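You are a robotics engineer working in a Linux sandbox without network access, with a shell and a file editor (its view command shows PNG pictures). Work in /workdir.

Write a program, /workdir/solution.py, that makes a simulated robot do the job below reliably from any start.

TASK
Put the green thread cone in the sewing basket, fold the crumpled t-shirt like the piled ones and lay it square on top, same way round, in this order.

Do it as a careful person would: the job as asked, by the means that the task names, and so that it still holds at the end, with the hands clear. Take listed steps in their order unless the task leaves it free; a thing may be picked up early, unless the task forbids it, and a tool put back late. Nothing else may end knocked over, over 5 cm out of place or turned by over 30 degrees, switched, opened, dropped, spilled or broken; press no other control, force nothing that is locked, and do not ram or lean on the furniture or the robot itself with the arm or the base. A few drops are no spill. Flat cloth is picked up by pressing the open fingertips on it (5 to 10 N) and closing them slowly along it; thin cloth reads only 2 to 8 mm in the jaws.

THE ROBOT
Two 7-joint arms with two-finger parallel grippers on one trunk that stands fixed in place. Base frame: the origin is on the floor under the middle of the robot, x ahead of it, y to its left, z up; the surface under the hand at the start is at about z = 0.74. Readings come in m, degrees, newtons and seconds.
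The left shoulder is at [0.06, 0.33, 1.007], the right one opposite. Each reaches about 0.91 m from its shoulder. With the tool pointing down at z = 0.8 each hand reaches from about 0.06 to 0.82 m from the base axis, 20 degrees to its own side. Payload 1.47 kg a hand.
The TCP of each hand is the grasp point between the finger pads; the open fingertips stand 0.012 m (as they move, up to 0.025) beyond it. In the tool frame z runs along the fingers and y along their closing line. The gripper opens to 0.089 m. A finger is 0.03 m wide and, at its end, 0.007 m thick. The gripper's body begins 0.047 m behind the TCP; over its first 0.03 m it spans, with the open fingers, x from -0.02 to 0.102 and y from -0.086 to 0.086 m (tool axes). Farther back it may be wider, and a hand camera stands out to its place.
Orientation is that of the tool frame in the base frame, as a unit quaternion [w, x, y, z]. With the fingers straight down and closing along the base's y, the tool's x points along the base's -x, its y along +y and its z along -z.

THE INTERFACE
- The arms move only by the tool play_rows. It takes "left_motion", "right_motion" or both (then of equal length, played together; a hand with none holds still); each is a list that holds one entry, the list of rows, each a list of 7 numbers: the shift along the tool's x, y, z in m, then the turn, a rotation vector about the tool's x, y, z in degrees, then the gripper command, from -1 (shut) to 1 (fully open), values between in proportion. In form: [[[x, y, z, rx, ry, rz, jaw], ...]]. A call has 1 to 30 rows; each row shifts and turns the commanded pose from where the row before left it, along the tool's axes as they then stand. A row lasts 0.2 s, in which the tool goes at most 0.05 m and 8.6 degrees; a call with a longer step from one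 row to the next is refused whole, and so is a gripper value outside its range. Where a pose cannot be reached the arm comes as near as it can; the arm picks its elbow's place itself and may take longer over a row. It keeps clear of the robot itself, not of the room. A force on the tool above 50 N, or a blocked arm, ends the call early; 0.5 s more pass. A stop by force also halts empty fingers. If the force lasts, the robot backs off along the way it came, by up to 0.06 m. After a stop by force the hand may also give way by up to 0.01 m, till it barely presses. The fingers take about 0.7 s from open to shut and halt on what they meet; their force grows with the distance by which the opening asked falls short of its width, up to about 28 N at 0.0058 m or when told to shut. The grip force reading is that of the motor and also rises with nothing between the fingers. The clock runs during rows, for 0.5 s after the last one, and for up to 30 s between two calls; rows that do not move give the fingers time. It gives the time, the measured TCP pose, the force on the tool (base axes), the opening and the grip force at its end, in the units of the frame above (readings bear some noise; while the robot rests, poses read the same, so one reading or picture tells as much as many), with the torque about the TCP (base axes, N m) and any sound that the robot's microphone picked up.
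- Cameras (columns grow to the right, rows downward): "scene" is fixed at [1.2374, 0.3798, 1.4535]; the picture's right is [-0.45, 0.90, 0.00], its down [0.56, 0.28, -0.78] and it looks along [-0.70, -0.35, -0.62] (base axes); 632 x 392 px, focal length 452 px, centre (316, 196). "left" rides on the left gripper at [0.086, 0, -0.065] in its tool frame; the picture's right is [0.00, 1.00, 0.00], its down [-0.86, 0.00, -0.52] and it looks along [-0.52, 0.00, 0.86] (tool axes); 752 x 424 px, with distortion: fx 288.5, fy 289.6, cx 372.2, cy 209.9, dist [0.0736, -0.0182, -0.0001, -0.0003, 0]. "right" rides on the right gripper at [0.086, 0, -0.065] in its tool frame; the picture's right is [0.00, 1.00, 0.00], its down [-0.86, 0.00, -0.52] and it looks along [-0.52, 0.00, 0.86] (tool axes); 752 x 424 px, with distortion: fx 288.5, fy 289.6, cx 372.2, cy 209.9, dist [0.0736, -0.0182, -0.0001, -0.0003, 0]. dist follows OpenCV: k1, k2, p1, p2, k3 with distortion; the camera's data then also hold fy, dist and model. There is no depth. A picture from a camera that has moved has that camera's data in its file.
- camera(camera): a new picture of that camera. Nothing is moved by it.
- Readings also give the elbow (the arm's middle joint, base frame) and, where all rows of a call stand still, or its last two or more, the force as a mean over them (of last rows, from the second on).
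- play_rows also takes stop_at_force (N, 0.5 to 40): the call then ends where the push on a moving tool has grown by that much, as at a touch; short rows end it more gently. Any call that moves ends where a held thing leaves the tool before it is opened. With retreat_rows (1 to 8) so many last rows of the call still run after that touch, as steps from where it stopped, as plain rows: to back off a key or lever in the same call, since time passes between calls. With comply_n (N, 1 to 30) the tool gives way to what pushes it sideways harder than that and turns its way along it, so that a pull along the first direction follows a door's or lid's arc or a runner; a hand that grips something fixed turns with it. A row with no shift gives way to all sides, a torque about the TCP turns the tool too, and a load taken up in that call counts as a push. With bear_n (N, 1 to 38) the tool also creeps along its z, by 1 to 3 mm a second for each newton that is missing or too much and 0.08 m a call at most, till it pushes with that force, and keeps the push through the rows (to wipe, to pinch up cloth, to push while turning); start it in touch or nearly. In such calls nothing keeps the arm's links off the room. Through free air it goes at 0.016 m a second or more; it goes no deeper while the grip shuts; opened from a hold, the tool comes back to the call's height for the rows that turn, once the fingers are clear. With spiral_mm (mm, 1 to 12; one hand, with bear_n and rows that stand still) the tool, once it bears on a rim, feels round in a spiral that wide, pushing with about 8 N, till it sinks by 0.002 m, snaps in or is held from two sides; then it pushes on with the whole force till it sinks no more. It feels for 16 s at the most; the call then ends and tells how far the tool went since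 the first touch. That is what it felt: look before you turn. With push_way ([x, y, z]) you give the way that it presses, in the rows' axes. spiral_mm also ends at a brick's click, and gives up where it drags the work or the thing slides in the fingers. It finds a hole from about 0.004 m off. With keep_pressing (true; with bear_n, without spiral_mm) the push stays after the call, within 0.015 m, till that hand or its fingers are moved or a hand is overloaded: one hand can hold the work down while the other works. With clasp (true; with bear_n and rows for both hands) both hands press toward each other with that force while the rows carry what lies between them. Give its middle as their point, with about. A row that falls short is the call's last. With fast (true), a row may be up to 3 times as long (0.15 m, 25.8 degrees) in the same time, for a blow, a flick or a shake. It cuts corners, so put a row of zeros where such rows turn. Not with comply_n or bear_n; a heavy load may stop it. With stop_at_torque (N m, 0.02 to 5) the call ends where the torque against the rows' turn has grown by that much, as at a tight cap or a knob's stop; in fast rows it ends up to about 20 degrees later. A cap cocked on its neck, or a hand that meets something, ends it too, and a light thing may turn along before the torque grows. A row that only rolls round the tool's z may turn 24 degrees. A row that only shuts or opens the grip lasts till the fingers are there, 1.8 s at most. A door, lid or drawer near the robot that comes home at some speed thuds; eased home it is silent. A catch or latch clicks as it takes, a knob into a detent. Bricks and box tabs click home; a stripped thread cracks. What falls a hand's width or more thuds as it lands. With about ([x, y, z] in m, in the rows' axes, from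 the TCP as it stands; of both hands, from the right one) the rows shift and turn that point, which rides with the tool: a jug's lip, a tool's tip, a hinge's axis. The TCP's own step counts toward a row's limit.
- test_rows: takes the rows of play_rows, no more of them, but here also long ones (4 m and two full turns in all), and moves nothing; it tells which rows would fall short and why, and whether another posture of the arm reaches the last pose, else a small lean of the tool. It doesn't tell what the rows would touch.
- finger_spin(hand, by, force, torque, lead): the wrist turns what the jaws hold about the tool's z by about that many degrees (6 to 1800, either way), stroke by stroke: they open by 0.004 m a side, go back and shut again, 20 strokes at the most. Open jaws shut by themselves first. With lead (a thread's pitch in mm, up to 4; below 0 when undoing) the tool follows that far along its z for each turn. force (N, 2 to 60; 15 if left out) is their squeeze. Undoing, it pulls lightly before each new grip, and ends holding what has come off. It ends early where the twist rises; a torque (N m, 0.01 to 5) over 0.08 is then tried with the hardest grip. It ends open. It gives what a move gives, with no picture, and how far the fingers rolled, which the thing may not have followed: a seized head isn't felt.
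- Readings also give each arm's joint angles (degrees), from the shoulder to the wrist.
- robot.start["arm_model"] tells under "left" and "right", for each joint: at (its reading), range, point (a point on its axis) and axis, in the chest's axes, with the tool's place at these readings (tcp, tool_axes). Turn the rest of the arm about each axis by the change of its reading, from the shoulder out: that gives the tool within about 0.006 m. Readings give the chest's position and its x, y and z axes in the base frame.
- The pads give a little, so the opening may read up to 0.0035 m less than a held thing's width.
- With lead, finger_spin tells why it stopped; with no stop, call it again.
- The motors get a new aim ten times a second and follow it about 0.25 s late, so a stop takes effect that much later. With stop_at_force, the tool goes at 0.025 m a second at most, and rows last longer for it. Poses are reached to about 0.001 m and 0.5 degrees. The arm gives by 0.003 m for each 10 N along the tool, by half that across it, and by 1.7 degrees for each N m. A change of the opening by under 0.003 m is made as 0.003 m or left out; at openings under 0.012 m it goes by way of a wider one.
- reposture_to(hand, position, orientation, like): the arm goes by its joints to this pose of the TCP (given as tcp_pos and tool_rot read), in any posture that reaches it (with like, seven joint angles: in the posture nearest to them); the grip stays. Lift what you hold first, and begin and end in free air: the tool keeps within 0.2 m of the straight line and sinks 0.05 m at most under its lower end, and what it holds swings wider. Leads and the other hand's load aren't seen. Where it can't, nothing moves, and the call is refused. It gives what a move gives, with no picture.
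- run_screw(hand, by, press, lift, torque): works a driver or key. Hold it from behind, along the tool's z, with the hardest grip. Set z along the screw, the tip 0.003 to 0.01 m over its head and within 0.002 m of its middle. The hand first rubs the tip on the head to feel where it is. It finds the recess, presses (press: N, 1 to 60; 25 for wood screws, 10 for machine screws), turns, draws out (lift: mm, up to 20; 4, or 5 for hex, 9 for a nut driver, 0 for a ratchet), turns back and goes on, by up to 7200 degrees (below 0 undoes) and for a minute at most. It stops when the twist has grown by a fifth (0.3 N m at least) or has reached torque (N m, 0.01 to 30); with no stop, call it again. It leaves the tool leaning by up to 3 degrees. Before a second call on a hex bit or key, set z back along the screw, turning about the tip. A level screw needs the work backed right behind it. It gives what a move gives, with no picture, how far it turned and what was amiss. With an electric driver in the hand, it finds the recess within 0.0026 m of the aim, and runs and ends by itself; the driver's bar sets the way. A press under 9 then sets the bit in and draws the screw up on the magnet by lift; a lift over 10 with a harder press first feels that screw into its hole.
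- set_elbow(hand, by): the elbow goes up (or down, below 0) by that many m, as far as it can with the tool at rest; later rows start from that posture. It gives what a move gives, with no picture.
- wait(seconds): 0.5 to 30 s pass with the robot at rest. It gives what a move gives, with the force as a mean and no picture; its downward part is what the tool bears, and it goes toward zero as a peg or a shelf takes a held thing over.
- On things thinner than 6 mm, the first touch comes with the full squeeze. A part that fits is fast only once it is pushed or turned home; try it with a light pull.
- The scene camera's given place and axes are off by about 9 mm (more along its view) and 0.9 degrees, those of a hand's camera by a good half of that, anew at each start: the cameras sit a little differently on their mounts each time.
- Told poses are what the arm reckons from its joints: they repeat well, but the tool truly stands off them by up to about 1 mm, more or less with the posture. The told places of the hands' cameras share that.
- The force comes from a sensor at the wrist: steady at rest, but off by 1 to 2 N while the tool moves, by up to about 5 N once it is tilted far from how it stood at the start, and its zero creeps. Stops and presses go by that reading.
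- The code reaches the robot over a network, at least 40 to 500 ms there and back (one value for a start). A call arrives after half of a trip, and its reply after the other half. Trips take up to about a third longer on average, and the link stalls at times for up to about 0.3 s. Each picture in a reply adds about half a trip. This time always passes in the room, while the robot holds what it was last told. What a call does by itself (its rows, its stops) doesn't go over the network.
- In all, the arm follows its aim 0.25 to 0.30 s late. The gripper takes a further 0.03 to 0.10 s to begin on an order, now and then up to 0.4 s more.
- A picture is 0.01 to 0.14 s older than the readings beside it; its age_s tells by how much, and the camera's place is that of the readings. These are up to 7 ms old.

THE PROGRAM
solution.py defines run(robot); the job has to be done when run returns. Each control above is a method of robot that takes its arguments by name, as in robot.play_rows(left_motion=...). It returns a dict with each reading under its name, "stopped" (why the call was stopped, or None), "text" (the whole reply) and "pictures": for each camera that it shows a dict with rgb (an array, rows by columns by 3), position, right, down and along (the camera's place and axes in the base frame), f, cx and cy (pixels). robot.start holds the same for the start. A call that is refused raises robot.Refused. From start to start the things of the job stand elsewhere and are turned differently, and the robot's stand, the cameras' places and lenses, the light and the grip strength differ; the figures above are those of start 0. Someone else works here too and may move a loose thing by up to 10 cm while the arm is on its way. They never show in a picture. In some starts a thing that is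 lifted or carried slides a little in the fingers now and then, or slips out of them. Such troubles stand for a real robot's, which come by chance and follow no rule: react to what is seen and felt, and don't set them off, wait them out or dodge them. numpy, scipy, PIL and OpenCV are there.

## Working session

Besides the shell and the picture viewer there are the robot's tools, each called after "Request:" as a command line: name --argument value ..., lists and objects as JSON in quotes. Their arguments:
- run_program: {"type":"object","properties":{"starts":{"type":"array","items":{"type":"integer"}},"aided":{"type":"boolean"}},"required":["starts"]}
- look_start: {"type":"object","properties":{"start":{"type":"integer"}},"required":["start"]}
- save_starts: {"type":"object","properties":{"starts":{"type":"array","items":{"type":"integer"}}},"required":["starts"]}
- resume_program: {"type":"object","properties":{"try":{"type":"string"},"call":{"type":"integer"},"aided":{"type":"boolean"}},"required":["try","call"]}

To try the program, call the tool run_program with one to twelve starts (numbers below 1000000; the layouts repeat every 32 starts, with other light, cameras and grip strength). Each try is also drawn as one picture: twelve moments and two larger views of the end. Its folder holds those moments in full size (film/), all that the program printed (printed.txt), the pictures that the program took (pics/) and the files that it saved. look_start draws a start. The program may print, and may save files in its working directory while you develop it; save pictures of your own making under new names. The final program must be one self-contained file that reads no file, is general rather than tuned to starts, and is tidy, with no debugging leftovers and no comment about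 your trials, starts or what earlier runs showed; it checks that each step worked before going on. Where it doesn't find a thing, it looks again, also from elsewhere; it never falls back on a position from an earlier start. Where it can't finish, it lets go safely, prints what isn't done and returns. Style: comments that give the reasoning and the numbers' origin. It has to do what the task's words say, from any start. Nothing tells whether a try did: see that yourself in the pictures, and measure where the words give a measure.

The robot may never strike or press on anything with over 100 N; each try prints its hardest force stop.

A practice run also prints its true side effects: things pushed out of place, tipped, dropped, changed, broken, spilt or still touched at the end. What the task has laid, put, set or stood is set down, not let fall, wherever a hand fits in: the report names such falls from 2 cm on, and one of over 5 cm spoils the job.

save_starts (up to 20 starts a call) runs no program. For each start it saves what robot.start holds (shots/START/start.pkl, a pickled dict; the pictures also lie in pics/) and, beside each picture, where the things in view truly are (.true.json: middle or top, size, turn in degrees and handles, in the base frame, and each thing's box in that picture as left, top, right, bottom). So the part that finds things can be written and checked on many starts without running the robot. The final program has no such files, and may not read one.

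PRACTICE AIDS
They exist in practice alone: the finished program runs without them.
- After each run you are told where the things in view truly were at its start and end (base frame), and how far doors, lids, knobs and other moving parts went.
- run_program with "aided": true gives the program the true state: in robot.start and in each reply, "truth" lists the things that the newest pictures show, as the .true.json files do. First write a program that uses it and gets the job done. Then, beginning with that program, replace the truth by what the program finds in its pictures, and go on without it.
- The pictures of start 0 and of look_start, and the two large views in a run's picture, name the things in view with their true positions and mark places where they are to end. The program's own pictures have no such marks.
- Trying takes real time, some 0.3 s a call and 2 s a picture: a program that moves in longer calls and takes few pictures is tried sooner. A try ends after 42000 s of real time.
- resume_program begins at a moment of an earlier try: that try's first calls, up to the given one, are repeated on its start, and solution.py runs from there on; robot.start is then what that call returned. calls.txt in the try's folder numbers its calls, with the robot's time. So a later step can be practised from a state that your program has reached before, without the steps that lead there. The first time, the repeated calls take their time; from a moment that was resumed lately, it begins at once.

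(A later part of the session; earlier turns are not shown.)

```bash
cd /workdir; cat src/f_spread.py; cat dev/st.py; cat dev/seq.py; cat dev/mp.py
```

```text
# ------------------------------------------------------- spreading the shirt

# For each kind of hold: how far the shirt hangs under the hands, and how far apart they can get at most.
HANG = {"corners": (0.37, 0.5), "sleeves": (0.33, 2 * SLEEVE[1]), "hem": (LENGTH, 2 * HEM[1])}
# A round of spreading, folding and piling takes 400 to 800 s. After so many seconds none is begun, and none carried on.
LAST_ROUND, LAST_LIFT = 1900.0, 2600.0


class Hold:
    """Two corners to lift the shirt by."""

    def __init__(self, kind, corners, left_first=None, sleeve=None):
        self.kind, self.corners = kind, corners
        self.left_first = left_first      # whether the first corner is meant for the left hand; None: either
        self.sleeve = sleeve              # the corner that is taken to be a sleeve's tip


class Spreader:
    """Brings the shirt to lie flat and face down, its hem toward the robot.

    Hung from any two points and trailed on to the table, it shows true corners on its free side. From those it
    gets to the sleeves' tips; hung from them it shows its hem, and hung from that it falls flat."""

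    def __init__(self, bench):
        self.bench, self.arms = bench, bench.arms
        self.history = []                 # the kinds of hold so far
        self.put = []                     # where the hands last let go
        self.sleeve = None                # the one of those places where a sleeve's tip lies

    def drag_out(self, corners, level=None):
        """Hang the shirt from one corner, so that it comes undone, and trail it across the table."""
        bench, arms = self.bench, self.arms
        options = [(30 * rank + cost, hand, grip) for rank, corner in enumerate(corners) for hand in HANDS
                   for cost, grip in bench.grips(hand, corner.held, corner.inward, 0.04, level, slack=90)]
        if not options:
            raise Trouble("no corner of the shirt is within reach")
        _, hand, grip = min(options, key=lambda option: option[0])
        side = SIDE[hand]
        bench.go_alone(hand, bench.raised(hand, grip))
        if not bench.pinch({hand: grip}):
            raise Trouble("the hand missed the cloth")
        x, y, yaw = bench.hem_line() + 0.12, bench.centre[1], 180.0 + 20 * side
        # The shirt is 0.5 m at its longest.
        path = [changed(arms.at[hand], z=arms.at[hand][Z] + 0.15),
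                pose((x, y - 0.14 * side), bench.table + 0.52, yaw, (20, -25 * side)),
                pose((x, y + 0.15 * side), bench.table + 0.07, yaw, (5, -15 * side)),
                pose((x, y + 0.2 * side), bench.table + 0.025, yaw, (0, -10 * side))]
        arms.move(**{hand: [within_reach(hand, s) for s in path]})
        self.put, self.sleeve = [arms.at[hand][XY].copy()], None
        bench.release(hand)

    def corner_pairs(self, cloth):
        """Holds for a shirt whose shape is not yet to be made out: they work toward the sleeves' tips."""
        a, b, apex = cloth.extremes()
        a, b = sorted((a, b), key=lambda corner: corner.share - 0.5 * dist(corner.xy, apex.xy))
        if self.history[-1:] != ["corners"] or max(min(dist(end.xy, p) for p in self.put) for end in (a, b)) > 0.07:
            return [Hold("corners", pair) for pair in ((a, b), (apex, a), (apex, b))]
        # Now a and b are the corners just let go. Together they would only give the same again,
        # and a notch in the taut edge between them is no armpit.
        tips = [tip for notch, tip in cloth.sleeves() if abs((notch - a.xy) @ perp(unit(b.xy - a.xy))) > 0.055]
        known = [end for end in (a, b) if self.sleeve is not None and dist(end.xy, self.sleeve) < 0.08]
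        known += [tip for tip in tips if min(dist(tip.xy, end.xy) for end in (a, b)) < 0.04]
        found = [Hold("corners", (tip, end), sleeve=tip) for tip in tips if tip not in known
                 for end in known + sorted((a, b), key=lambda end: -dist(end.xy, tip.xy))]
        found += [Hold("corners", (end, apex), sleeve=end) for end in known]
        return found + [Hold("corners", (apex, end)) for end in (a, b)]

    def holds(self, cloth, fit):
        """Ways to lift the shirt, the most promising first."""
        face_up = fit.face_up()
        # Laid face down with its hem near, the shirt has its left side (+1) in the left hand.
        left_first = None if face_up is None else not face_up
        found = []
        # A pinch keeps its bend when the cloth turns over under it, so the hem is only taken where it lies near.
        if fit.shows_hem() and abs(fit.frame.angle) < 60:
            found.append(Hold("hem", [fit.hem_corner(side) for side in (1, -1)], True))
        if fit.shows_sleeves():
            tips = [fit.sleeve_tip(side) or (fit.outermost(side) if fit.shows_hem() else None) for side in (1, -1)]
            sleeves = Hold("sleeves", tips, left_first)
            found.insert(0 if face_up or self.history[-2:] == ["hem"] * 2 else len(found), sleeves)
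        if self.history[-3:] != ["corners"] * 3:
            found += [hold for hold in self.corner_pairs(cloth) if dist(*(c.xy for c in hold.corners)) > 0.22]
        return [hold for hold in found if None not in hold.corners]

    def grips_for(self, kind, left, right):
        bench, line = self.bench, unit(left.xy - right.xy)
        if line[1] < -0.25:               # the arms would cross
            return None
        options = {}
        for hand, corner in (("left", left), ("right", right)):
            if kind == "hem":
                # Closing along the hem wraps the side seam, and so holds both front and back.
                grips = bench.grips(hand, corner.xy - 0.014 * SIDE[hand] * line - 0.002 * perp(line), line, 0.045, slack=30)
            else:
                grips = bench.grips(hand, corner.held, corner.inward, 0.04, slack=90)
            # The hands will turn with the line between them till that lies square to the robot.
            options[hand] = sorted(((cost + 0.4 * max(0.0, abs(s[YAW] - wrap(heading(line) - 90.0) - 180.0) - 60),
                                     [s, bench.raised(hand, s)]) for cost, s in grips),
                                   key=lambda option: option[0])
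        return bench.best_pair(options)

    def take(self, hold):
        """Pinch both corners. Returns whether the first is in the left hand; None if they are out of reach."""
        options = []
        for first in (True, False):
            pair = self.grips_for(hold.kind, *(hold.corners if first else hold.corners[::-1]))
            if pair:
                options.append((hold.left_first not in (None, first), *pair, first))
        if not options:
            return None
        _, _, paths, first = min(options, key=lambda option: option[:2])
        if not self.bench.pinch({hand: path[0] for hand, path in paths.items()}):
            raise Trouble("a hand missed the cloth")
        return first

    def lift(self):
        """Raise both hands off the table; returns half their distance and their yaws for a square lay."""
        bench, at = self.bench, self.arms.at
        line = at["left"][:3] - at["right"][:3]
        angle, half = wrap(heading(line) - 90.0), max(0.46 * np.linalg.norm(line), 0.09)
        yaws = {hand: at[hand][YAW] - angle for hand in HANDS}
        top = max(bench.table + 0.13, *(at[hand][Z] for hand in HANDS))
        stations = [{hand: within_reach(hand, changed(at[hand], xy=at[hand][XY] - 0.04 * SIDE[hand] * line[:2], z=top))
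                     for hand in HANDS}]
        if abs(angle) > 45:
            # With one hand behind the other, they come side by side before they go higher.
            stations.append(bench.pair(at["right"][XY] + line[:2] / 2, 0.16, half, yaws, 0, 35 * np.sign(angle)))
        bench.through(*stations, step=0.035)
        return half, yaws

    def lay(self, kind):
        """Hang the shirt between the hands, draw it taut, and trail it on to the table.

        Held by the hem it is trailed toward the robot, else away from it: either way the hem comes to lie near."""
        bench, arms, (drop, widest) = self.bench, self.arms, HANG[kind]
        half, yaws = self.lift()
        if kind == "hem":
            frame, first, last, lean = bench.folding_place(), drop + 0.04, 0.012, 15
            while any(far_out(h, frame.place((first, SIDE[h] * half)), bench.table + drop + 0.02) for h in HANDS):
                first -= 0.01
        else:
            frame, first, last, lean = Frame((bench.hem_line(), bench.centre[1]), 0.0), 0.01, drop + 0.025, 0

        def stage(share, height):
            return bench.pair(frame.place((first + share * (last - first), 0)), height, half, yaws, lean, frame.angle)

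        high = stage(0.0, drop + 0.025)
        bench.through(stage(0.3, drop), high)
        # Slack cloth pulls with under 1 N; taut, the force rises at once.
        bench.through({h: changed(s, xy=frame.place((first, SIDE[h] * max(widest / 2, half)))) for h, s in high.items()},
                      step=0.005, touch=2.5)
        if not all(arms.holds(hand) for hand in HANDS):
            raise Trouble("the shirt slipped out of a hand")
        half = dist(arms.at["left"][XY], arms.at["right"][XY]) / 2 - 0.004
        bench.through(stage(0.45, 0.55 * drop), stage(0.9, 0.045), stage(1.0, 0.016), step=0.035)
        self.put = [arms.at[hand][XY].copy() for hand in HANDS]
        bench.release(*HANDS)

    def change_hands(self):
        """Turn the shirt about: put the corners down one behind the other, and take each with the other hand."""
        bench = self.bench
        half, yaws = self.lift()
        near = bench.hem_line() + 0.03
        half = min(half, (0.72 - near) / 2)              # either hand can pinch as far out as x = 0.72 m
        side = -1.0 if bench.centre[1] > 0 else 1.0      # they go to the side nearer to the robot's middle
        end = np.array([near + half, bench.centre[1] + 0.12 * side])
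        angle = 84.0 * side
        # The shirt is trailed there from as far to the other side as the arms have room for.
        for trail in (0.24, 0.18, 0.12, 0.06):
            start = end - (0, trail * side)
            stations = [bench.pair(start, 0.28, half, yaws, 0, angle / 2), bench.pair(start, 0.25, half, yaws, 0, angle),
                        bench.pair(end, 0.02, half, yaws, 0, angle)]
            if self.arms.apart(**{hand: [poses[hand] for poses in stations] for hand in HANDS}) > 0.01:
                break
        bench.through(*stations)
        put = {hand: self.arms.at[hand][XY].copy() for hand in HANDS}
        bench.release(*HANDS)
        cloth = bench.look_at_cloth()
        corners = [cloth.corner(put[hand] - end + (0, 0.06 * side), put[hand], 0.06) for hand in ("right", "left")]
        if None in corners or self.take(Hold("sleeves", corners, True)) is None:
            raise Trouble("the shirt could not be taken the other way round")

    def is_flat(self, fit):
        """Face down, at its full length, with straight sides and both shoulders out.

        The sleeves may be tucked under: with the sides folded in, they then lie folded back, as is usual."""
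        length = np.ptp(fit.cloth.points @ fit.frame.up)
        shoulders = fit.frame.place([(0.35, side * 0.13) for side in (1, -1)])
        return (fit.face_up() is False and abs(fit.frame.angle) < 35 and abs(length - LENGTH) < 0.025
                and min(fit.side_share(side, 0.04, 0.2) for side in (1, -1)) > 0.7
                and min(depth_in(fit.cloth.outline, p) for p in shoulders) > 0.0)

    def step(self, cloth, fit):
        """Lift the shirt once and lay it down again; returns the kind of hold."""
        a, b, apex = cloth.extremes()
        if dist(a.xy, b.xy) < 0.28:
            corners = cloth.sharpest()
            if self.history[-1:] == ["drag"]:
                # Hung from the same corner it would fall the same way.
                corners.sort(key=lambda corner: -dist(corner.xy, self.put[0]))
            self.drag_out(corners)
            return "drag"
        for hold in self.holds(cloth, fit):
            left_first = self.take(hold)
            if left_first is not None:
                if hold.kind == "sleeves" and hold.left_first not in (None, left_first):
                    self.change_hands()
                self.lay(hold.kind)
                self.sleeve = hold.sleeve and self.put[0 if left_first else 1]
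                return hold.kind
        self.drag_out([tip for _, tip in cloth.sleeves()[:1]] + cloth.sharpest())
        return "drag"

    def run(self):
        bench = self.bench
        for steps_left in reversed(range(25)):
            try:
                cloth = bench.look_at_cloth()
                fit = Fit(cloth)
                # Hung from its sleeves it keeps a pleat across the chest; that falls out when it hangs from the hem.
                if self.history[-1:] == ["hem"] and self.is_flat(fit):
                    return fit
                if not steps_left or self.arms.time > LAST_LIFT:
                    break
                self.history.append(self.step(cloth, fit))
            except Trouble:
                self.history.append("mishap")
                bench.let_go()
        raise Trouble("the shirt could not be spread out")
# usage: st.py run starts... : plane-sweep height maps, one row per start
import sys,pickle,glob,os,time
exec(''.join(open(f).read() for f in sorted(glob.glob('src/[a-d]_*.py'))))
def relief(views, frame, levels):
    step=0.0015
    u,v=np.mgrid[0.16:-0.16:-step,0.135:-0.135:-step]
    xy=frame.place(np.stack([u,v],-1))
    costs=[];ims=[]
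    for z in levels:
        pts=np.dstack([xy,np.full(u.shape,z)])
        maps=[cv2.remap(w.rgb.astype(np.float32),w.pixels(pts).astype(np.float32),None,cv2.INTER_LINEAR) for w in views]
        g=[np.log(m.sum(2)+30) for m in maps]
        g=[a-cv2.GaussianBlur(a,(0,0),3) for a in g]
        e=[cv2.GaussianBlur(a*a,(0,0),3)+2e-5 for a in g]
        c=sum(cv2.GaussianBlur(g[i]*g[j],(0,0),3)/np.sqrt(e[i]*e[j]) for i,j in itertools.combinations(range(len(g)),2))
        costs.append(cv2.GaussianBlur(c,(0,0),1.5)); ims.append(maps[1])
    costs=np.array(costs); k=costs.argmax(0)
    return levels[k], costs.max(0)/3, np.take_along_axis(np.array(ims),k[None,...,None],0)[0]
if __name__=='__main__':
  rows=[]
  for n in sys.argv[2:]:
    fs=sorted(glob.glob(f'runs/{sys.argv[1]}_start{n}/*_stereo.pkl')); row=[]
    for i in range(0,len(fs)-2,3):
        P=[pickle.load(open(f,'rb')) for f in fs[i:i+3]]; st=P[0][3]; fr=Frame(st['pile']['centre'],heading(st['pile']['up']))
        t0=time.time(); h,c,im=relief([View(p[0],st['fix']['right']) for p in P],fr,np.arange(0.734,0.85,0.002))
        col=cv2.applyColorMap(np.clip((h-0.76)/0.07*255,0,255).astype(np.uint8),cv2.COLORMAP_JET); col[c<0.25]//=4
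        t=[t for t in P[1][1] if t['name']=='yellow t-shirt']
        cv2.putText(col,'%s %.3f m%.3f'%(n,t[0]['top_z'] if t else 0,np.median(h[70:140,60:120])),(2,10),0,0.38,(255,255,255),1)
        row+= [im[:,:,::-1].astype(np.uint8),col]
    rows.append(np.hstack((row+[row[0]*0]*8)[:8]))
  print(time.time()-t0); cv2.imwrite('dev/v.png',np.vstack(rows))
# usage: seq.py run starts... [-s scale] [-f first_call] [-m maxcols]: one row per start of the cloth pictures as maps, with the grips that followed
import sys,pickle,glob,re,os
exec(''.join(open(f).read() for f in sorted(glob.glob('src/[a-d]_*.py'))))
a=sys.argv[1:]; opt=dict(s=0.62,f=0,m=9,n='run|shake|change|fold|pile|sprea|tidy|neat|check',w=0)
for k in list(opt):
    if '-'+k in a: i=a.index('-'+k); opt[k]=type(opt[k])(a[i+1]); del a[i:i+2]
rows=[]
for n in a[1:]:
    d=f'runs/{a[0]}_start{n}'; L=open(d+'/log.txt').read().splitlines(); ims=[]
    first=next((i for i,l in enumerate(L) if re.match(r'\s+FIT',l)),0)
    cams=[(i,l) for i,l in enumerate(L) if ' came ' in l and i>=first-1 and 'scene' not in l]
    for k,(i,l) in enumerate(cams):
        c=int(l.split()[0]); f=glob.glob(d+'/%03d_*.pkl'%c)[0]
        if c<opt['f'] or not re.search(opt['n'],f.split('/')[-1]): continue
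        nxt=L[i+1:cams[k+1][0]] if k+1<len(cams) else L[i+1:]
        if len(nxt)==1 and k+1<len(cams) and nxt[0].split()[2].split(':')[0]==l.split()[2].split(':')[0] and 'run' in f: continue
        p=pickle.load(open(f,'rb')); st=p[3]; hand=l.split()[3]; m=View(p[0],st['fix'][hand]).map(0.746).copy()
        t=[t for t in p[1] or [] if t['name']=='yellow t-shirt']
        if t:
            for j,q in enumerate(t[0]['own_corners']): cv2.circle(m,tuple(to_cell(q[:2]).astype(int)),4,(255,0,0) if j<2 else (0,0,255),-1)
        for x in nxt:
            if re.match(r'\d+ play pinch',x):
                for h,v in re.findall(r' ([lr])\[([^\]]*)\]',x): cv2.circle(m,tuple(to_cell(np.array(v.split(),float)[:2]).astype(int)),8,(0,0,0),2)
        cen=st['centre'] if 'pile' not in f else (st['centre']+st['pile']['centre'])/2
        cc=to_cell(cen).astype(int); m=np.pad(m,((200,200),(200,200),(0,0)))[cc[1]+65:cc[1]+325,cc[0]+50:cc[0]+350][::-1,::-1,::-1].copy()
        m=cv2.resize(m,None,fx=opt['s'],fy=opt['s'],interpolation=cv2.INTER_AREA)
        txt=['%s:%d '%(n,c)+' '.join(x.split()[2] for x in nxt if 'FIT' in x)+' '+' '.join(x.split()[1][:4]+x.split()[2][0] for x in nxt if 'TAKE' in x and 'None' not in x)]+[x.strip()[8:36] for x in nxt if 'TROUBLE' in x][:2]
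        for j,x in enumerate(txt): cv2.putText(m,x,(2,11+12*j),0,0.38,(0,0,0) if j==0 else (0,0,200),1,cv2.LINE_AA)
        ims.append(m)
    ims=ims if opt['w'] else ims[:opt['m']]
    for i in range(0,len(ims),opt['m']): rows.append(np.hstack((ims[i:i+opt['m']]+[ims[0]*0]*opt['m'])[:opt['m']]))
cv2.imwrite('dev/v.png',np.vstack(rows))
# usage: mp.py cols scale pkls... : maps (x up, y left) around the work centre, with true corners
import sys,pickle,glob,re,os
exec(''.join(open(f).read() for f in sorted(glob.glob('src/[a-d]_*.py'))))
cols=int(sys.argv[1]); sc=float(sys.argv[2]); ims=[]
z=float(os.environ.get('Z',0.746)); H=int(os.environ.get('H',130)); W=int(os.environ.get('W',140))
for f in sys.argv[3:]:
    p=pickle.load(open(f,'rb')); st=p[3]
    hand='right' if dist(p[0]['position'],st['at']['right'][:3])<dist(p[0]['position'],st['at']['left'][:3]) else 'left'
    v=View(p[0],st['fix'][hand]); t=[t for t in p[1] or [] if t['name']=='yellow t-shirt']
    cen=np.array(st['centre'])
    if os.environ.get('C')=='shirt' and t: cen=np.array(t[0]['centre'][:2])
    if os.environ.get('C')=='pile': cen=st['pile']['centre']
    cell=CELL/sc
    r,c=np.mgrid[:int(2*H*sc),:int(2*W*sc)]
    pts=np.stack([cen[0]+H*CELL-r*cell,cen[1]+W*CELL-c*cell,np.full(r.shape,z)],-1)
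    m=cv2.remap(np.ascontiguousarray(p[0]['rgb']),v.pixels(pts).astype(np.float32),None,cv2.INTER_CUBIC)[:,:,::-1].copy()
    px=lambda q:(int((cen[1]+W*CELL-q[1])/cell),int((cen[0]+H*CELL-q[0])/cell))
    if t:
        for j,q in enumerate(t[0]['own_corners']): cv2.circle(m,px(q),3,(0,0,255) if j<2 else (255,0,0),-1)
    if os.environ.get('C')=='pile': cv2.polylines(m,[np.array([px(q) for q in st['pile']['outline']])],True,(255,0,255),1); cv2.circle(m,px(st['pile']['dot']),4,(255,0,255),1)
    for k in range(-8,9):
        x=round(cen[0]*20+k)/20; y=round(cen[1]*20+k)/20
        cv2.putText(m,'-%.2f'%x,(0,px((x,0))[1]+3),0,0.3,(0,0,0),1); k%2 or cv2.putText(m,'|%.2f'%y,(px((0,y))[0]-1,m.shape[0]-3),0,0.3,(0,0,0),1)
    cv2.putText(m,f.replace('runs/','')[:-4],(40,12),0,0.42,(0,0,0),1,cv2.LINE_AA); ims.append(m)
while len(ims)%cols: ims.append(ims[0]*0)
cv2.imwrite('dev/v.png',np.vstack([np.hstack(ims[i:i+cols]) for i in range(0,len(ims),cols)]))
```

```bash
cd /workdir; ls runs | tail -15; ls runs/027_start22 | tail -30; cat runs/027_start22/printed.txt | head; tail -5 runs/027_start22/calls.txt; python3 - <<'E'
import pickle,glob
for n in (22,24,5,15,9):
    f=sorted(glob.glob(f'/workdir/runs/027_start{n}/*_stereo.pkl'))[-2]
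    p=pickle.load(open(f,'rb'))
    for t in p[1]:
        if 'shirt' in t['name']: print(n,t)
E
```

```text
026_start3
026_start31
026_start9
027_start12
027_start14
027_start15
027_start18
027_start2
027_start22
027_start24
027_start25
027_start26
027_start5
027_start8
027_start9
149_run.pkl
162_run.pkl
175_fold_sides.pkl
188_run.pkl
199_look_at_packet.pkl
203_run.pkl
222_see_pile.pkl
229_stereo.pkl
232_stereo.pkl
235_stereo.pkl
239_look_at_packet.pkl
253_stereo.pkl
256_stereo.pkl
259_stereo.pkl
270_stereo.pkl
273_stereo.pkl
276_stereo.pkl
287_stereo.pkl
290_stereo.pkl
293_stereo.pkl
296_lies_well.pkl
299_stack_frame.pkl
309_stack_frame.pkl
calls.txt
film
film.png
log.txt
pics
printed.txt
solution.py
309 581.1 s camera
310 582.8 s play_rows
311 584.0 s reposture_to
312 585.4 s play_rows
313 587.1 s reposture_to
22 {'name': 'yellow t-shirt', 'centre': [0.614, -0.309, 0.795], 'corners': [[0.682, -0.194, 0.797], [0.509, -0.246, 0.793], [0.549, -0.42, 0.792], [0.743, -0.343, 0.795]], 'top_z': 0.82, 'own_corners': [[0.68, -0.226, 0.794], [0.707, -0.317, 0.791], [0.661, -0.345, 0.791], [0.617, -0.272, 0.792]], 'lies_open': 0.26, 'neck': [0.72, -0.283, 0.783]}
22 {'name': 'folded yellow t-shirt', 'centre': [0.612, -0.314, 0.771], 'size': [0.189, 0.229, 0.021], 'yaw': -71.0, 'tilt': 0, 'foot_top_z': [0.761, 0.782]}
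24 {'name': 'yellow t-shirt', 'centre': [0.694, -0.246, 0.793], 'corners': [[0.781, -0.143, 0.786], [0.587, -0.163, 0.792], [0.614, -0.346, 0.796], [0.815, -0.298, 0.786]], 'top_z': 0.815, 'own_corners': [[0.776, -0.183, 0.788], [0.784, -0.295, 0.793], [0.72, -0.309, 0.79], [0.685, -0.219, 0.786]], 'lies_open': 0.28, 'neck': [0.798, -0.239, 0.783]}
24 {'name': 'folded yellow t-shirt', 'centre': [0.691, -0.246, 0.771], 'size': [0.189, 0.229, 0.021], 'yaw': -82.0, 'tilt': 0, 'foot_top_z': [0.761, 0.782]}
24 {'name': 'folded yellow t-shirt', 'centre': [0.704, -0.244, 0.75], 'size': [0.189, 0.229, 0.021], 'yaw': -85.0, 'tilt': 0, 'foot_top_z': [0.738, 0.762]}
5 {'name': 'yellow t-shirt', 'centre': [0.475, -0.399, 0.793], 'corners': [[0.55, -0.274, 0.785], [0.354, -0.336, 0.783], [0.424, -0.525, 0.791], [0.611, -0.434, 0.787]], 'top_z': 0.812, 'own_corners': [[0.541, -0.333, 0.787], [0.57, -0.421, 0.791], [0.48, -0.407, 0.793], [0.474, -0.373, 0.786]], 'lies_open': 0.3, 'neck': [0.581, -0.366, 0.783]}
5 {'name': 'folded yellow t-shirt', 'centre': [0.487, -0.401, 0.771], 'size': [0.189, 0.229, 0.021], 'yaw': -66.0, 'tilt': 0, 'foot_top_z': [0.761, 0.782]}
5 {'name': 'folded yellow t-shirt', 'centre': [0.499, -0.404, 0.75], 'size': [0.189, 0.229, 0.021], 'yaw': -69.0, 'tilt': 0, 'foot_top_z': [0.738, 0.762]}
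15 {'name': 'yellow t-shirt', 'centre': [0.474, -0.373, 0.794], 'corners': [[0.582, -0.291, 0.773], [0.387, -0.284, 0.809], [0.383, -0.463, 0.797], [0.581, -0.444, 0.773]], 'top_z': 0.825, 'own_corners': [[0.569, -0.321, 0.788], [0.546, -0.405, 0.791], [0.496, -0.403, 0.793], [0.466, -0.394, 0.789]], 'lies_open': 0.26, 'neck': [0.57, -0.347, 0.783]}
15 {'name': 'folded yellow t-shirt', 'centre': [0.465, -0.372, 0.771], 'size': [0.189, 0.229, 0.021], 'yaw': -89.0, 'tilt': 0, 'foot_top_z': [0.761, 0.782]}
15 {'name': 'folded yellow t-shirt', 'centre': [0.476, -0.378, 0.75], 'size': [0.189, 0.229, 0.021], 'yaw': -92.0, 'tilt': 0, 'foot_top_z': [0.738, 0.762]}
9 {'name': 'yellow t-shirt', 'centre': [0.359, -0.308, 0.794], 'corners': [[0.446, -0.204, 0.799], [0.245, -0.238, 0.799], [0.289, -0.42, 0.794], [0.48, -0.37, 0.795]], 'top_z': 0.816, 'own_corners': [[0.432, -0.243, 0.792], [0.459, -0.317, 0.797], [0.403, -0.354, 0.793], [0.361, -0.249, 0.792]], 'lies_open': 0.27, 'neck': [0.465, -0.283, 0.789]}
9 {'name': 'folded yellow t-shirt', 'centre': [0.361, -0.309, 0.771], 'size': [0.189, 0.229, 0.021], 'yaw': -76.0, 'tilt': 0, 'foot_top_z': [0.761, 0.782]}
9 {'name': 'folded yellow t-shirt', 'centre': [0.373, -0.305, 0.75], 'size': [0.189, 0.229, 0.021], 'yaw': -79.0, 'tilt': 0, 'foot_top_z': [0.738, 0.762]}
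```

```bash
cd /workdir; python3 dev/st.py 027 22 24 5 18 15
```

```text
0.44907307624816895
```

View /workdir/dev/v.png

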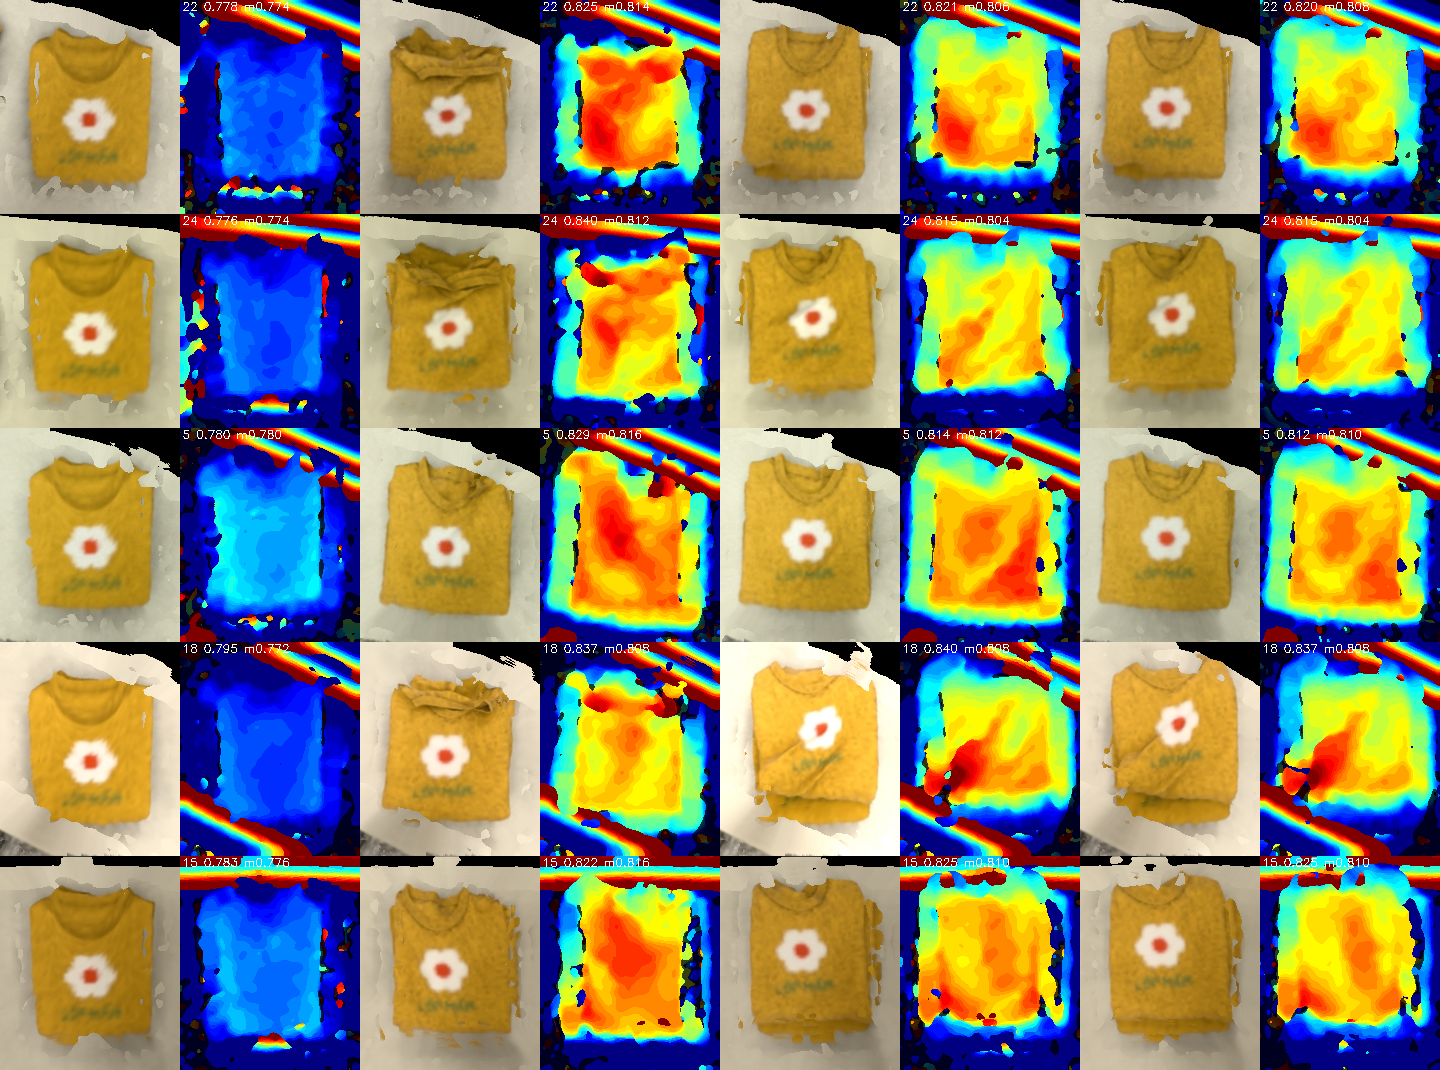

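```bash
cd /workdir; grep -E "TROUBLE|PLACES|SLID|PILE|STACK|SURVEY" runs/027_start14/log.txt | cut -c1-420; grep -n -E "slide|spin" runs/027_start14/log.txt | cut -c1-200 | head -20; cat /tmp/fp.py; cat dev/mock.py | head -80
```

```text
   PILE [ 0.77  -0.489] 18.4 0.220 0.179
   PILE [ 0.767 -0.49 ] 17.2 0.220 0.184
   SURVEY {'fix': {'left': [0.0, 0.0, 0.0, 0.0, 0.0, 0.0], 'right': [0.0017, 0.0019, -0.0042, -0.0053, -0.006, 0.0079]}, 'table': 0.74, 'pile_level': 0.7725, 'pile_top': 0.7805, 'pile': {'centre': [0.7668, -0.4896], 'up': [0.9553, 0.2957], 'length': 0.2205, 'width': 0.1838, 'dot': [0.75, -0.494], 'outline': [[0.8449, -0.3692], [0.6343, -0.4344], [0.6886, -0.61], [0.8992, -0.5448]]}, 'basket': [[0.7393, 0.3671], [0.56
   PILE [ 0.767 -0.489] 16.7 0.220 0.184
   PLACES [ 0.767 -0.489] 17 -> [ 0.665 -0.294] 39 [0.572 0.   ] awk 0.03
   SLID [ 0.823 -0.415] 39 goal [ 0.665 -0.294] 39
   PILE [ 0.826 -0.428] 34.0 0.219 0.182
   TROUBLE an arm fell short of its goal move through lay
   TROUBLE stopped in row 6 (left hand): the held thing left the tool; the commanded pose is now the measured one move let_go pile_shirt
   TROUBLE stopped in row 9 (left hand): the force on the tool passed its limit at 64 N (the readings are from after the stop) (hand on the other arm); the commanded pose is now the measured one move let_go pile_shirt
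   STACK [ 0.824 -0.428] 34
   SLID [ 0.827 -0.488] 19 goal [ 0.767 -0.489] 17
   STACK [ 0.834 -0.483] 25
   STACK [ 0.834 -0.483] 24
   TROUBLE the pile can't be pushed that way slide g put_back
   STACK [ 0.835 -0.482] 25
   TROUBLE the pile can't be pushed that way slide g put_back
   STACK [ 0.835 -0.483] 25
   TROUBLE the pile can't be pushed that way slide g put_back
   STACK [ 0.835 -0.482] 25
   TROUBLE the pile can't be pushed that way slide g put_back
177:185 play spin:1745 t=360.8 r=6 r[ 0.607 -0.033  0.789] F[-0.4 -0.3 -0.3] w0.0888 j[ 24  41   5  88  -4  51 100]
178:186 play spin:1746 t=363.2 r=35 r[ 0.609 -0.033  0.761] F[-0.3  0.   2.4] w0.0888 j[ 25  44   5  88  -4  48 100] 
180:187 play spin:1749 t=370.1 r=122 r[ 0.583 -0.001  0.761] F[ 0.  -0.4  2.9] w0.0888 j[  3  51  38  88 -36  53 -56]
181:188 play spin:1749 t=371.4 r=23 r[0.58  0.001 0.761] F[ 0.  -0.2  2.4] w0.0888 j[  2  52  40  88 -38  54 -72]
182:189 play spin:1750 t=372.9 r=17 r[0.58  0.    0.864] F[-0.2 -0.6 -0.4] w0.0888 j[ -1  44  46  86 -33  65 -75]
185:193 play slide:1659 t=384.3 r=1 r[ 0.627 -0.573  0.825] F[-0.1 -0.2  0.1] w0.0768 j[-26  31   0 103  17  37 125]
186:194 play slide:1660 t=387.4 r=2 r[ 0.626 -0.573  0.765] F[ 0.  -0.3  0.2] w0.0768 j[-27  37   3 103  17  29 124]
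187:195 play slide:1662 t=391.2 r=5 r[ 0.745 -0.53   0.767] F[-1.5 -1.9  4. ] w0.0747 j[-23  57   6  66  11  49 114]
188:196 play slide:1664 t=393.2 r=2 r[ 0.72  -0.549  0.884] F[ 0.2 -0.2 -0.2] w0.0741 j[-26  45   6  69  10  60 115]
233:234 play slide:1659 t=463.9 r=1 r[ 0.782 -0.291  0.826] F[ 0.  -0.2  0.4] w0.0752 j[  -1   57   15   58  -30   62 -105]
234:235 play slide:1660 t=467.0 r=16 r[ 0.782 -0.291  0.766] F[0.1 0.  1.1] w0.0752 j[  -1   62   14   59  -31   56 -103]
235:236 play slide:1662 t=470.6 r=20 r[ 0.824 -0.368  0.775] F[-0.7  0.8  2. ] w0.0752 j[ -4  64   9  55 -31  47 -92]
236:237 play slide:1664 t=472.8 r=2 r[ 0.814 -0.339  0.894] F[-0.2 -0.3  0.3] w0.0752 j[ -3  53  11  57 -28  57 -93]
244:   TROUBLE the pile can't be pushed that way slide g put_back
252:   TROUBLE the pile can't be pushed that way slide g put_back
260:   TROUBLE the pile can't be pushed that way slide g put_back
268:   TROUBLE the pile can't be pushed that way slide g put_back
import glob,pickle,sys
exec(''.join(open(f).read() for f in sorted(glob.glob('src/[a-h]_*.py'))))
L=pickle.load(open('dev/layouts.pkl','rb'))
for n in map(int,sys.argv[1:]) if len(sys.argv)>1 else range(32):
    l=L[n]; st=pickle.load(open(f'shots/{n}/start.pkl','rb'))
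    b=Bench(type('R',(),dict(start=st))()); b.edge=l['edge']; b.basket=rectangle(l['basket'],direction(l['byaw']),.145,.185)
    b.pile=Pile(Frame(l['pile'],np.clip(l['pyaw'],-35,35)),0.22,0.183,l['pile']); b.centre[1]=(b.basket[:,1].min()+b.pile.outline[:,1].max())/2; b.centre[0]=b.hem_line()+LENGTH/2
    f=b.folding_place()
    inside=[max(depth_in(o,p) for p in f.place(Fit.points[::3])) for o,_ in b.obstacles()[:2]]
    stretch=max(dist(f.place((LENGTH,SIDE[h]*HEM[1])),SHOULDER[h][:2]) for h in HANDS)
    cl=Cloth(sampled(f.place(PATTERN),0.002)[0],None); fit=Fit(cl,f); F=Folder(b,fit); res=[]
    def fold(plans):
        ps=[p for p in map(b.best_pair,plans) if p]
        res.append((round(min(p[0] for p in ps)),[p[0][3:5].round().astype(int).tolist() for p in min(ps,key=lambda p:p[0])[1].values()]) if ps else ('NONE',[[len(v) for v in p.values()] for p in plans]))
    F.fold=fold
    for side in (1,-1): F.fold_side(side,F.half,0.022)
    print(n,'edge %.2f'%b.edge,f.origin.round(3),f.angle,'inside pile %.3f basket %.3f'%tuple(inside),'stretch %.3f'%stretch,res,flush=True)
# crude stand-in for the robot: flat painted world, scripted shirt states
import sys,pickle,os,numpy as np,cv2
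os.makedirs('/tmp/mock',exist_ok=True)
src=open('/workdir/solution.py').read(); os.chdir('/tmp/mock'); open('log.txt','w')
G={'__name__':'s'}; exec(compile(src,'solution.py','exec'),G); globals().update({k:v for k,v in G.items() if k[0]!='_'})
n=int(sys.argv[1]); st=pickle.load(open(f'/workdir/shots/{n}/start.pkl','rb')); Lay=pickle.load(open('/workdir/dev/layouts.pkl','rb'))[n]
script=sys.argv[2].split(',') if len(sys.argv)>2 else ['line','diag','sleeves','flatup','inline','sleeves','flat','half','strip','packet','none']
class Mock:
    class Refused(Exception): pass
    def __init__(s):
        s.start=st; s.p={h:np.array(st[h+'_tcp_pos'],float) for h in HANDS}; s.R={h:Rotation.from_quat(np.roll(st[h+'_tool_rot'],-1)).as_matrix() for h in HANDS}
        s.w={h:0.089 for h in HANDS}; s.t=0; s.cone=Lay['cone'].copy(); s.has=None; s.shape='heap'; s.k=0; s.shut={h:False for h in HANDS}; s.maxspan=0; s.mingap=1
    def reply(s,**k):
        d=dict(time=s.t,stopped=None,text='',pictures={})
        for h in HANDS:
            d.update({h+'_tcp_pos':s.p[h].tolist(),h+'_tool_rot':np.roll(Rotation.from_matrix(s.R[h]).as_quat(),1).tolist(),h+'_force':[0,0,0],h+'_gripper_width':max(s.w[h],0.04 if s.has==h else 0.006),h+'_joint angles':[0]*7})
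        d.update(k); return d
    def test_rows(s,**k): return dict(text='every row is in reach')
    def reposture_to(s,hand,position,orientation,like):
        s.p[hand]=np.array(position); s.R[hand]=Rotation.from_quat(np.roll(orientation,-1)).as_matrix(); s.t+=3; return s.reply()
    def play_rows(s,stop_at_force=None,**k):
        if stop_at_force==4.0 or (stop_at_force==3.0 and s.has is None): return s.reply(stopped='as much as was asked') if not s.play_rows(1e-9,**{a:[[[x*0.5 for x in r[:6]]+r[6:] for r in v[0]]] for a,v in k.items()}) is None else 0
        both=any(s.shut[h] and s.has!=h for h in HANDS)
        for key,rows in k.items():
            h=key[:-7]; assert 1<=len(rows[0])<=30
            for r in rows[0]:
                assert np.linalg.norm(r[:3])<=0.05 and np.linalg.norm(r[3:6])<=8.6,r
                s.p[h]=s.p[h]+s.R[h]@r[:3]; s.R[h]=s.R[h]@Rotation.from_rotvec(np.radians(r[3:6])).as_matrix(); s.w[h]=(r[6]+1)/2*0.089
                q=Arms.measured(type('A',(),dict(reading=s.reply(),joint=lambda *a:0))(),h,s.w[h]); sp=span(h,q)
                if sp>0.645 or sp<0.17: print('span',h,round(sp,3),q.round(2),sys._getframe(3).f_code.co_name)
                if hand_points(q)[:,2].min()<0.737 and not stop_at_force: print('table',h,q.round(3),sys._getframe(3).f_code.co_name)
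                if s.w[h]<1e-6 and not s.shut[h]:
                    s.shut[h]=True
                    if dist(s.p[h][:2],s.cone)<0.03: s.has=h
                if s.w[h]>0.01 and s.shut[h]:
                    s.shut[h]=False
                    if s.has==h: s.has=None; s.cone=s.p[h][:2].copy()
        s.t+=0.2*len(rows[0])+0.6
        q=[arm_balls(h,Arms.measured(type('A',(),dict(reading=s.reply(),joint=lambda *a:0))(),h,s.w[h])) for h in HANDS]
        if gap_between(*q)<0.008: print('arms',round(gap_between(*q),3),sys._getframe(3).f_code.co_name,sys._getframe(4).f_code.co_name)
        if both and not any(s.shut.values()) and s.k<len(script): s.shape=script[s.k]; s.k+=1; s.put={h:s.p[h][:2].copy() for h in HANDS}
        return s.reply()
    def camera(s,camera):
        if camera=='scene': return s.reply(pictures={'scene':st['pictures']['scene']})
        b=G['BENCH'][0]; Y=(205,150,35); pic=dict(st['pictures'][camera]); R=s.R[camera]
        pic.update(position=s.p[camera]+R@CAMERA,right=R@[0,1,0],down=R@unit([-.86,0,-.52]),along=R@unit([-.52,0,.86]))
        v=View(pic); im=np.full((424,752,3),90,np.uint8)
        def poly(P,z,c):
            P=sampled(np.array(P),0.01)[0]; px=v.pixels(np.c_[P,np.full(len(P),z)]); px=px[px[:,0]>-999]
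            if len(px)>2: cv2.fillPoly(im,[np.round(px*8).astype(np.int32)],c,shift=3)
        def disc(c,r): return [c+r*direction(a) for a in range(0,360,20)]
        e=Lay['edge']; im[:]=(210,200,180); poly([(e-0.4,-1),(e,-1),(e,1),(e-0.4,1)],0.74,(90,90,90))
        poly(rectangle(Lay['basket'],direction(Lay['byaw']),.14,.18),0.79,(30,110,190)); u=direction(np.clip(Lay['pyaw'],-35,35))
        pc=Lay['pile']
        if s.shape in('packet','none'): pc,u=b.pile.centre,b.pile.frame.up
        poly(rectangle(pc,u,.225,.185),0.782,Y); poly(disc(pc-0.015*u,0.012),0.782,(220,60,40)); poly(rectangle(pc-0.075*u,u,0.01,0.08),0.782,(150,140,50))
        f=Frame((b.hem_line(),b.centre[1]),0)
        if s.shape in('flat','flatup','half','strip','packet'):
            if not hasattr(s,'spot'): s.spot=b.folding_place()
            f=s.spot
        hold=[h for h in HANDS if s.shut[h] and s.has!=h]
        if hold and s.shape=='heap':
            p=s.p[hold[0]][:2]; poly(rectangle(p-(0,0.17*SIDE[hold[0]]),direction(90),0.34,0.06),0.745,Y)
        elif s.shape=='heap': poly(rectangle(Lay['heap'],direction(20),0.19,0.17),0.745,Y)
        elif s.shape=='line': poly(rectangle(np.array([b.hem_line()+0.12,b.centre[1]]),direction(90),0.4,0.08),0.745,Y)
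        elif s.shape=='none': pass
        elif s.shape=='packet': poly(rectangle(PK[0].place((0.12,0)),PK[0].up,0.24,0.178),0.752,Y)
        elif s.shape in('half','strip'):
            poly(f.place([(max(u,0.205) if s.shape=='packet' else u,np.clip(v,-1 if s.shape=='half' else -0.088,0.088)) for u,v in sampled(PATTERN,0.005)[0]]),0.745,Y)
        elif s.shape=='diag':
            g=Frame(f.origin+(0.08,-0.15),55); poly(g.place([p for p in PATTERN if not (p[0]==0 and p[1]>0)]),0.745,Y); poly(disc(g.place(FLOWER),0.012),0.745,(220,60,40))
        elif s.shape=='sleeves': poly(Frame(f.origin+(0.02,0),0).place([p for p in PATTERN if p[0]<0.39]),0.745,Y)
        elif s.shape=='inline':
            a,c=s.put['left'],s.put['right']; d=np.array([0,np.sign(b.centre[1]-a[1])*0.2]); poly([a,c,(a+c)/2+d],0.745,Y)
        else:
            poly(f.place(PATTERN),0.745,Y)
            if s.shape=='flatup': poly(disc(f.place(FLOWER),0.012),0.745,(220,60,40))
        if not s.has: poly(disc(s.cone,0.022),0.775,(20,90,40))
        pic['rgb']=im; return dict(pictures={camera:pic})
PK=[None]; _l=Bench.look_at_packet
```

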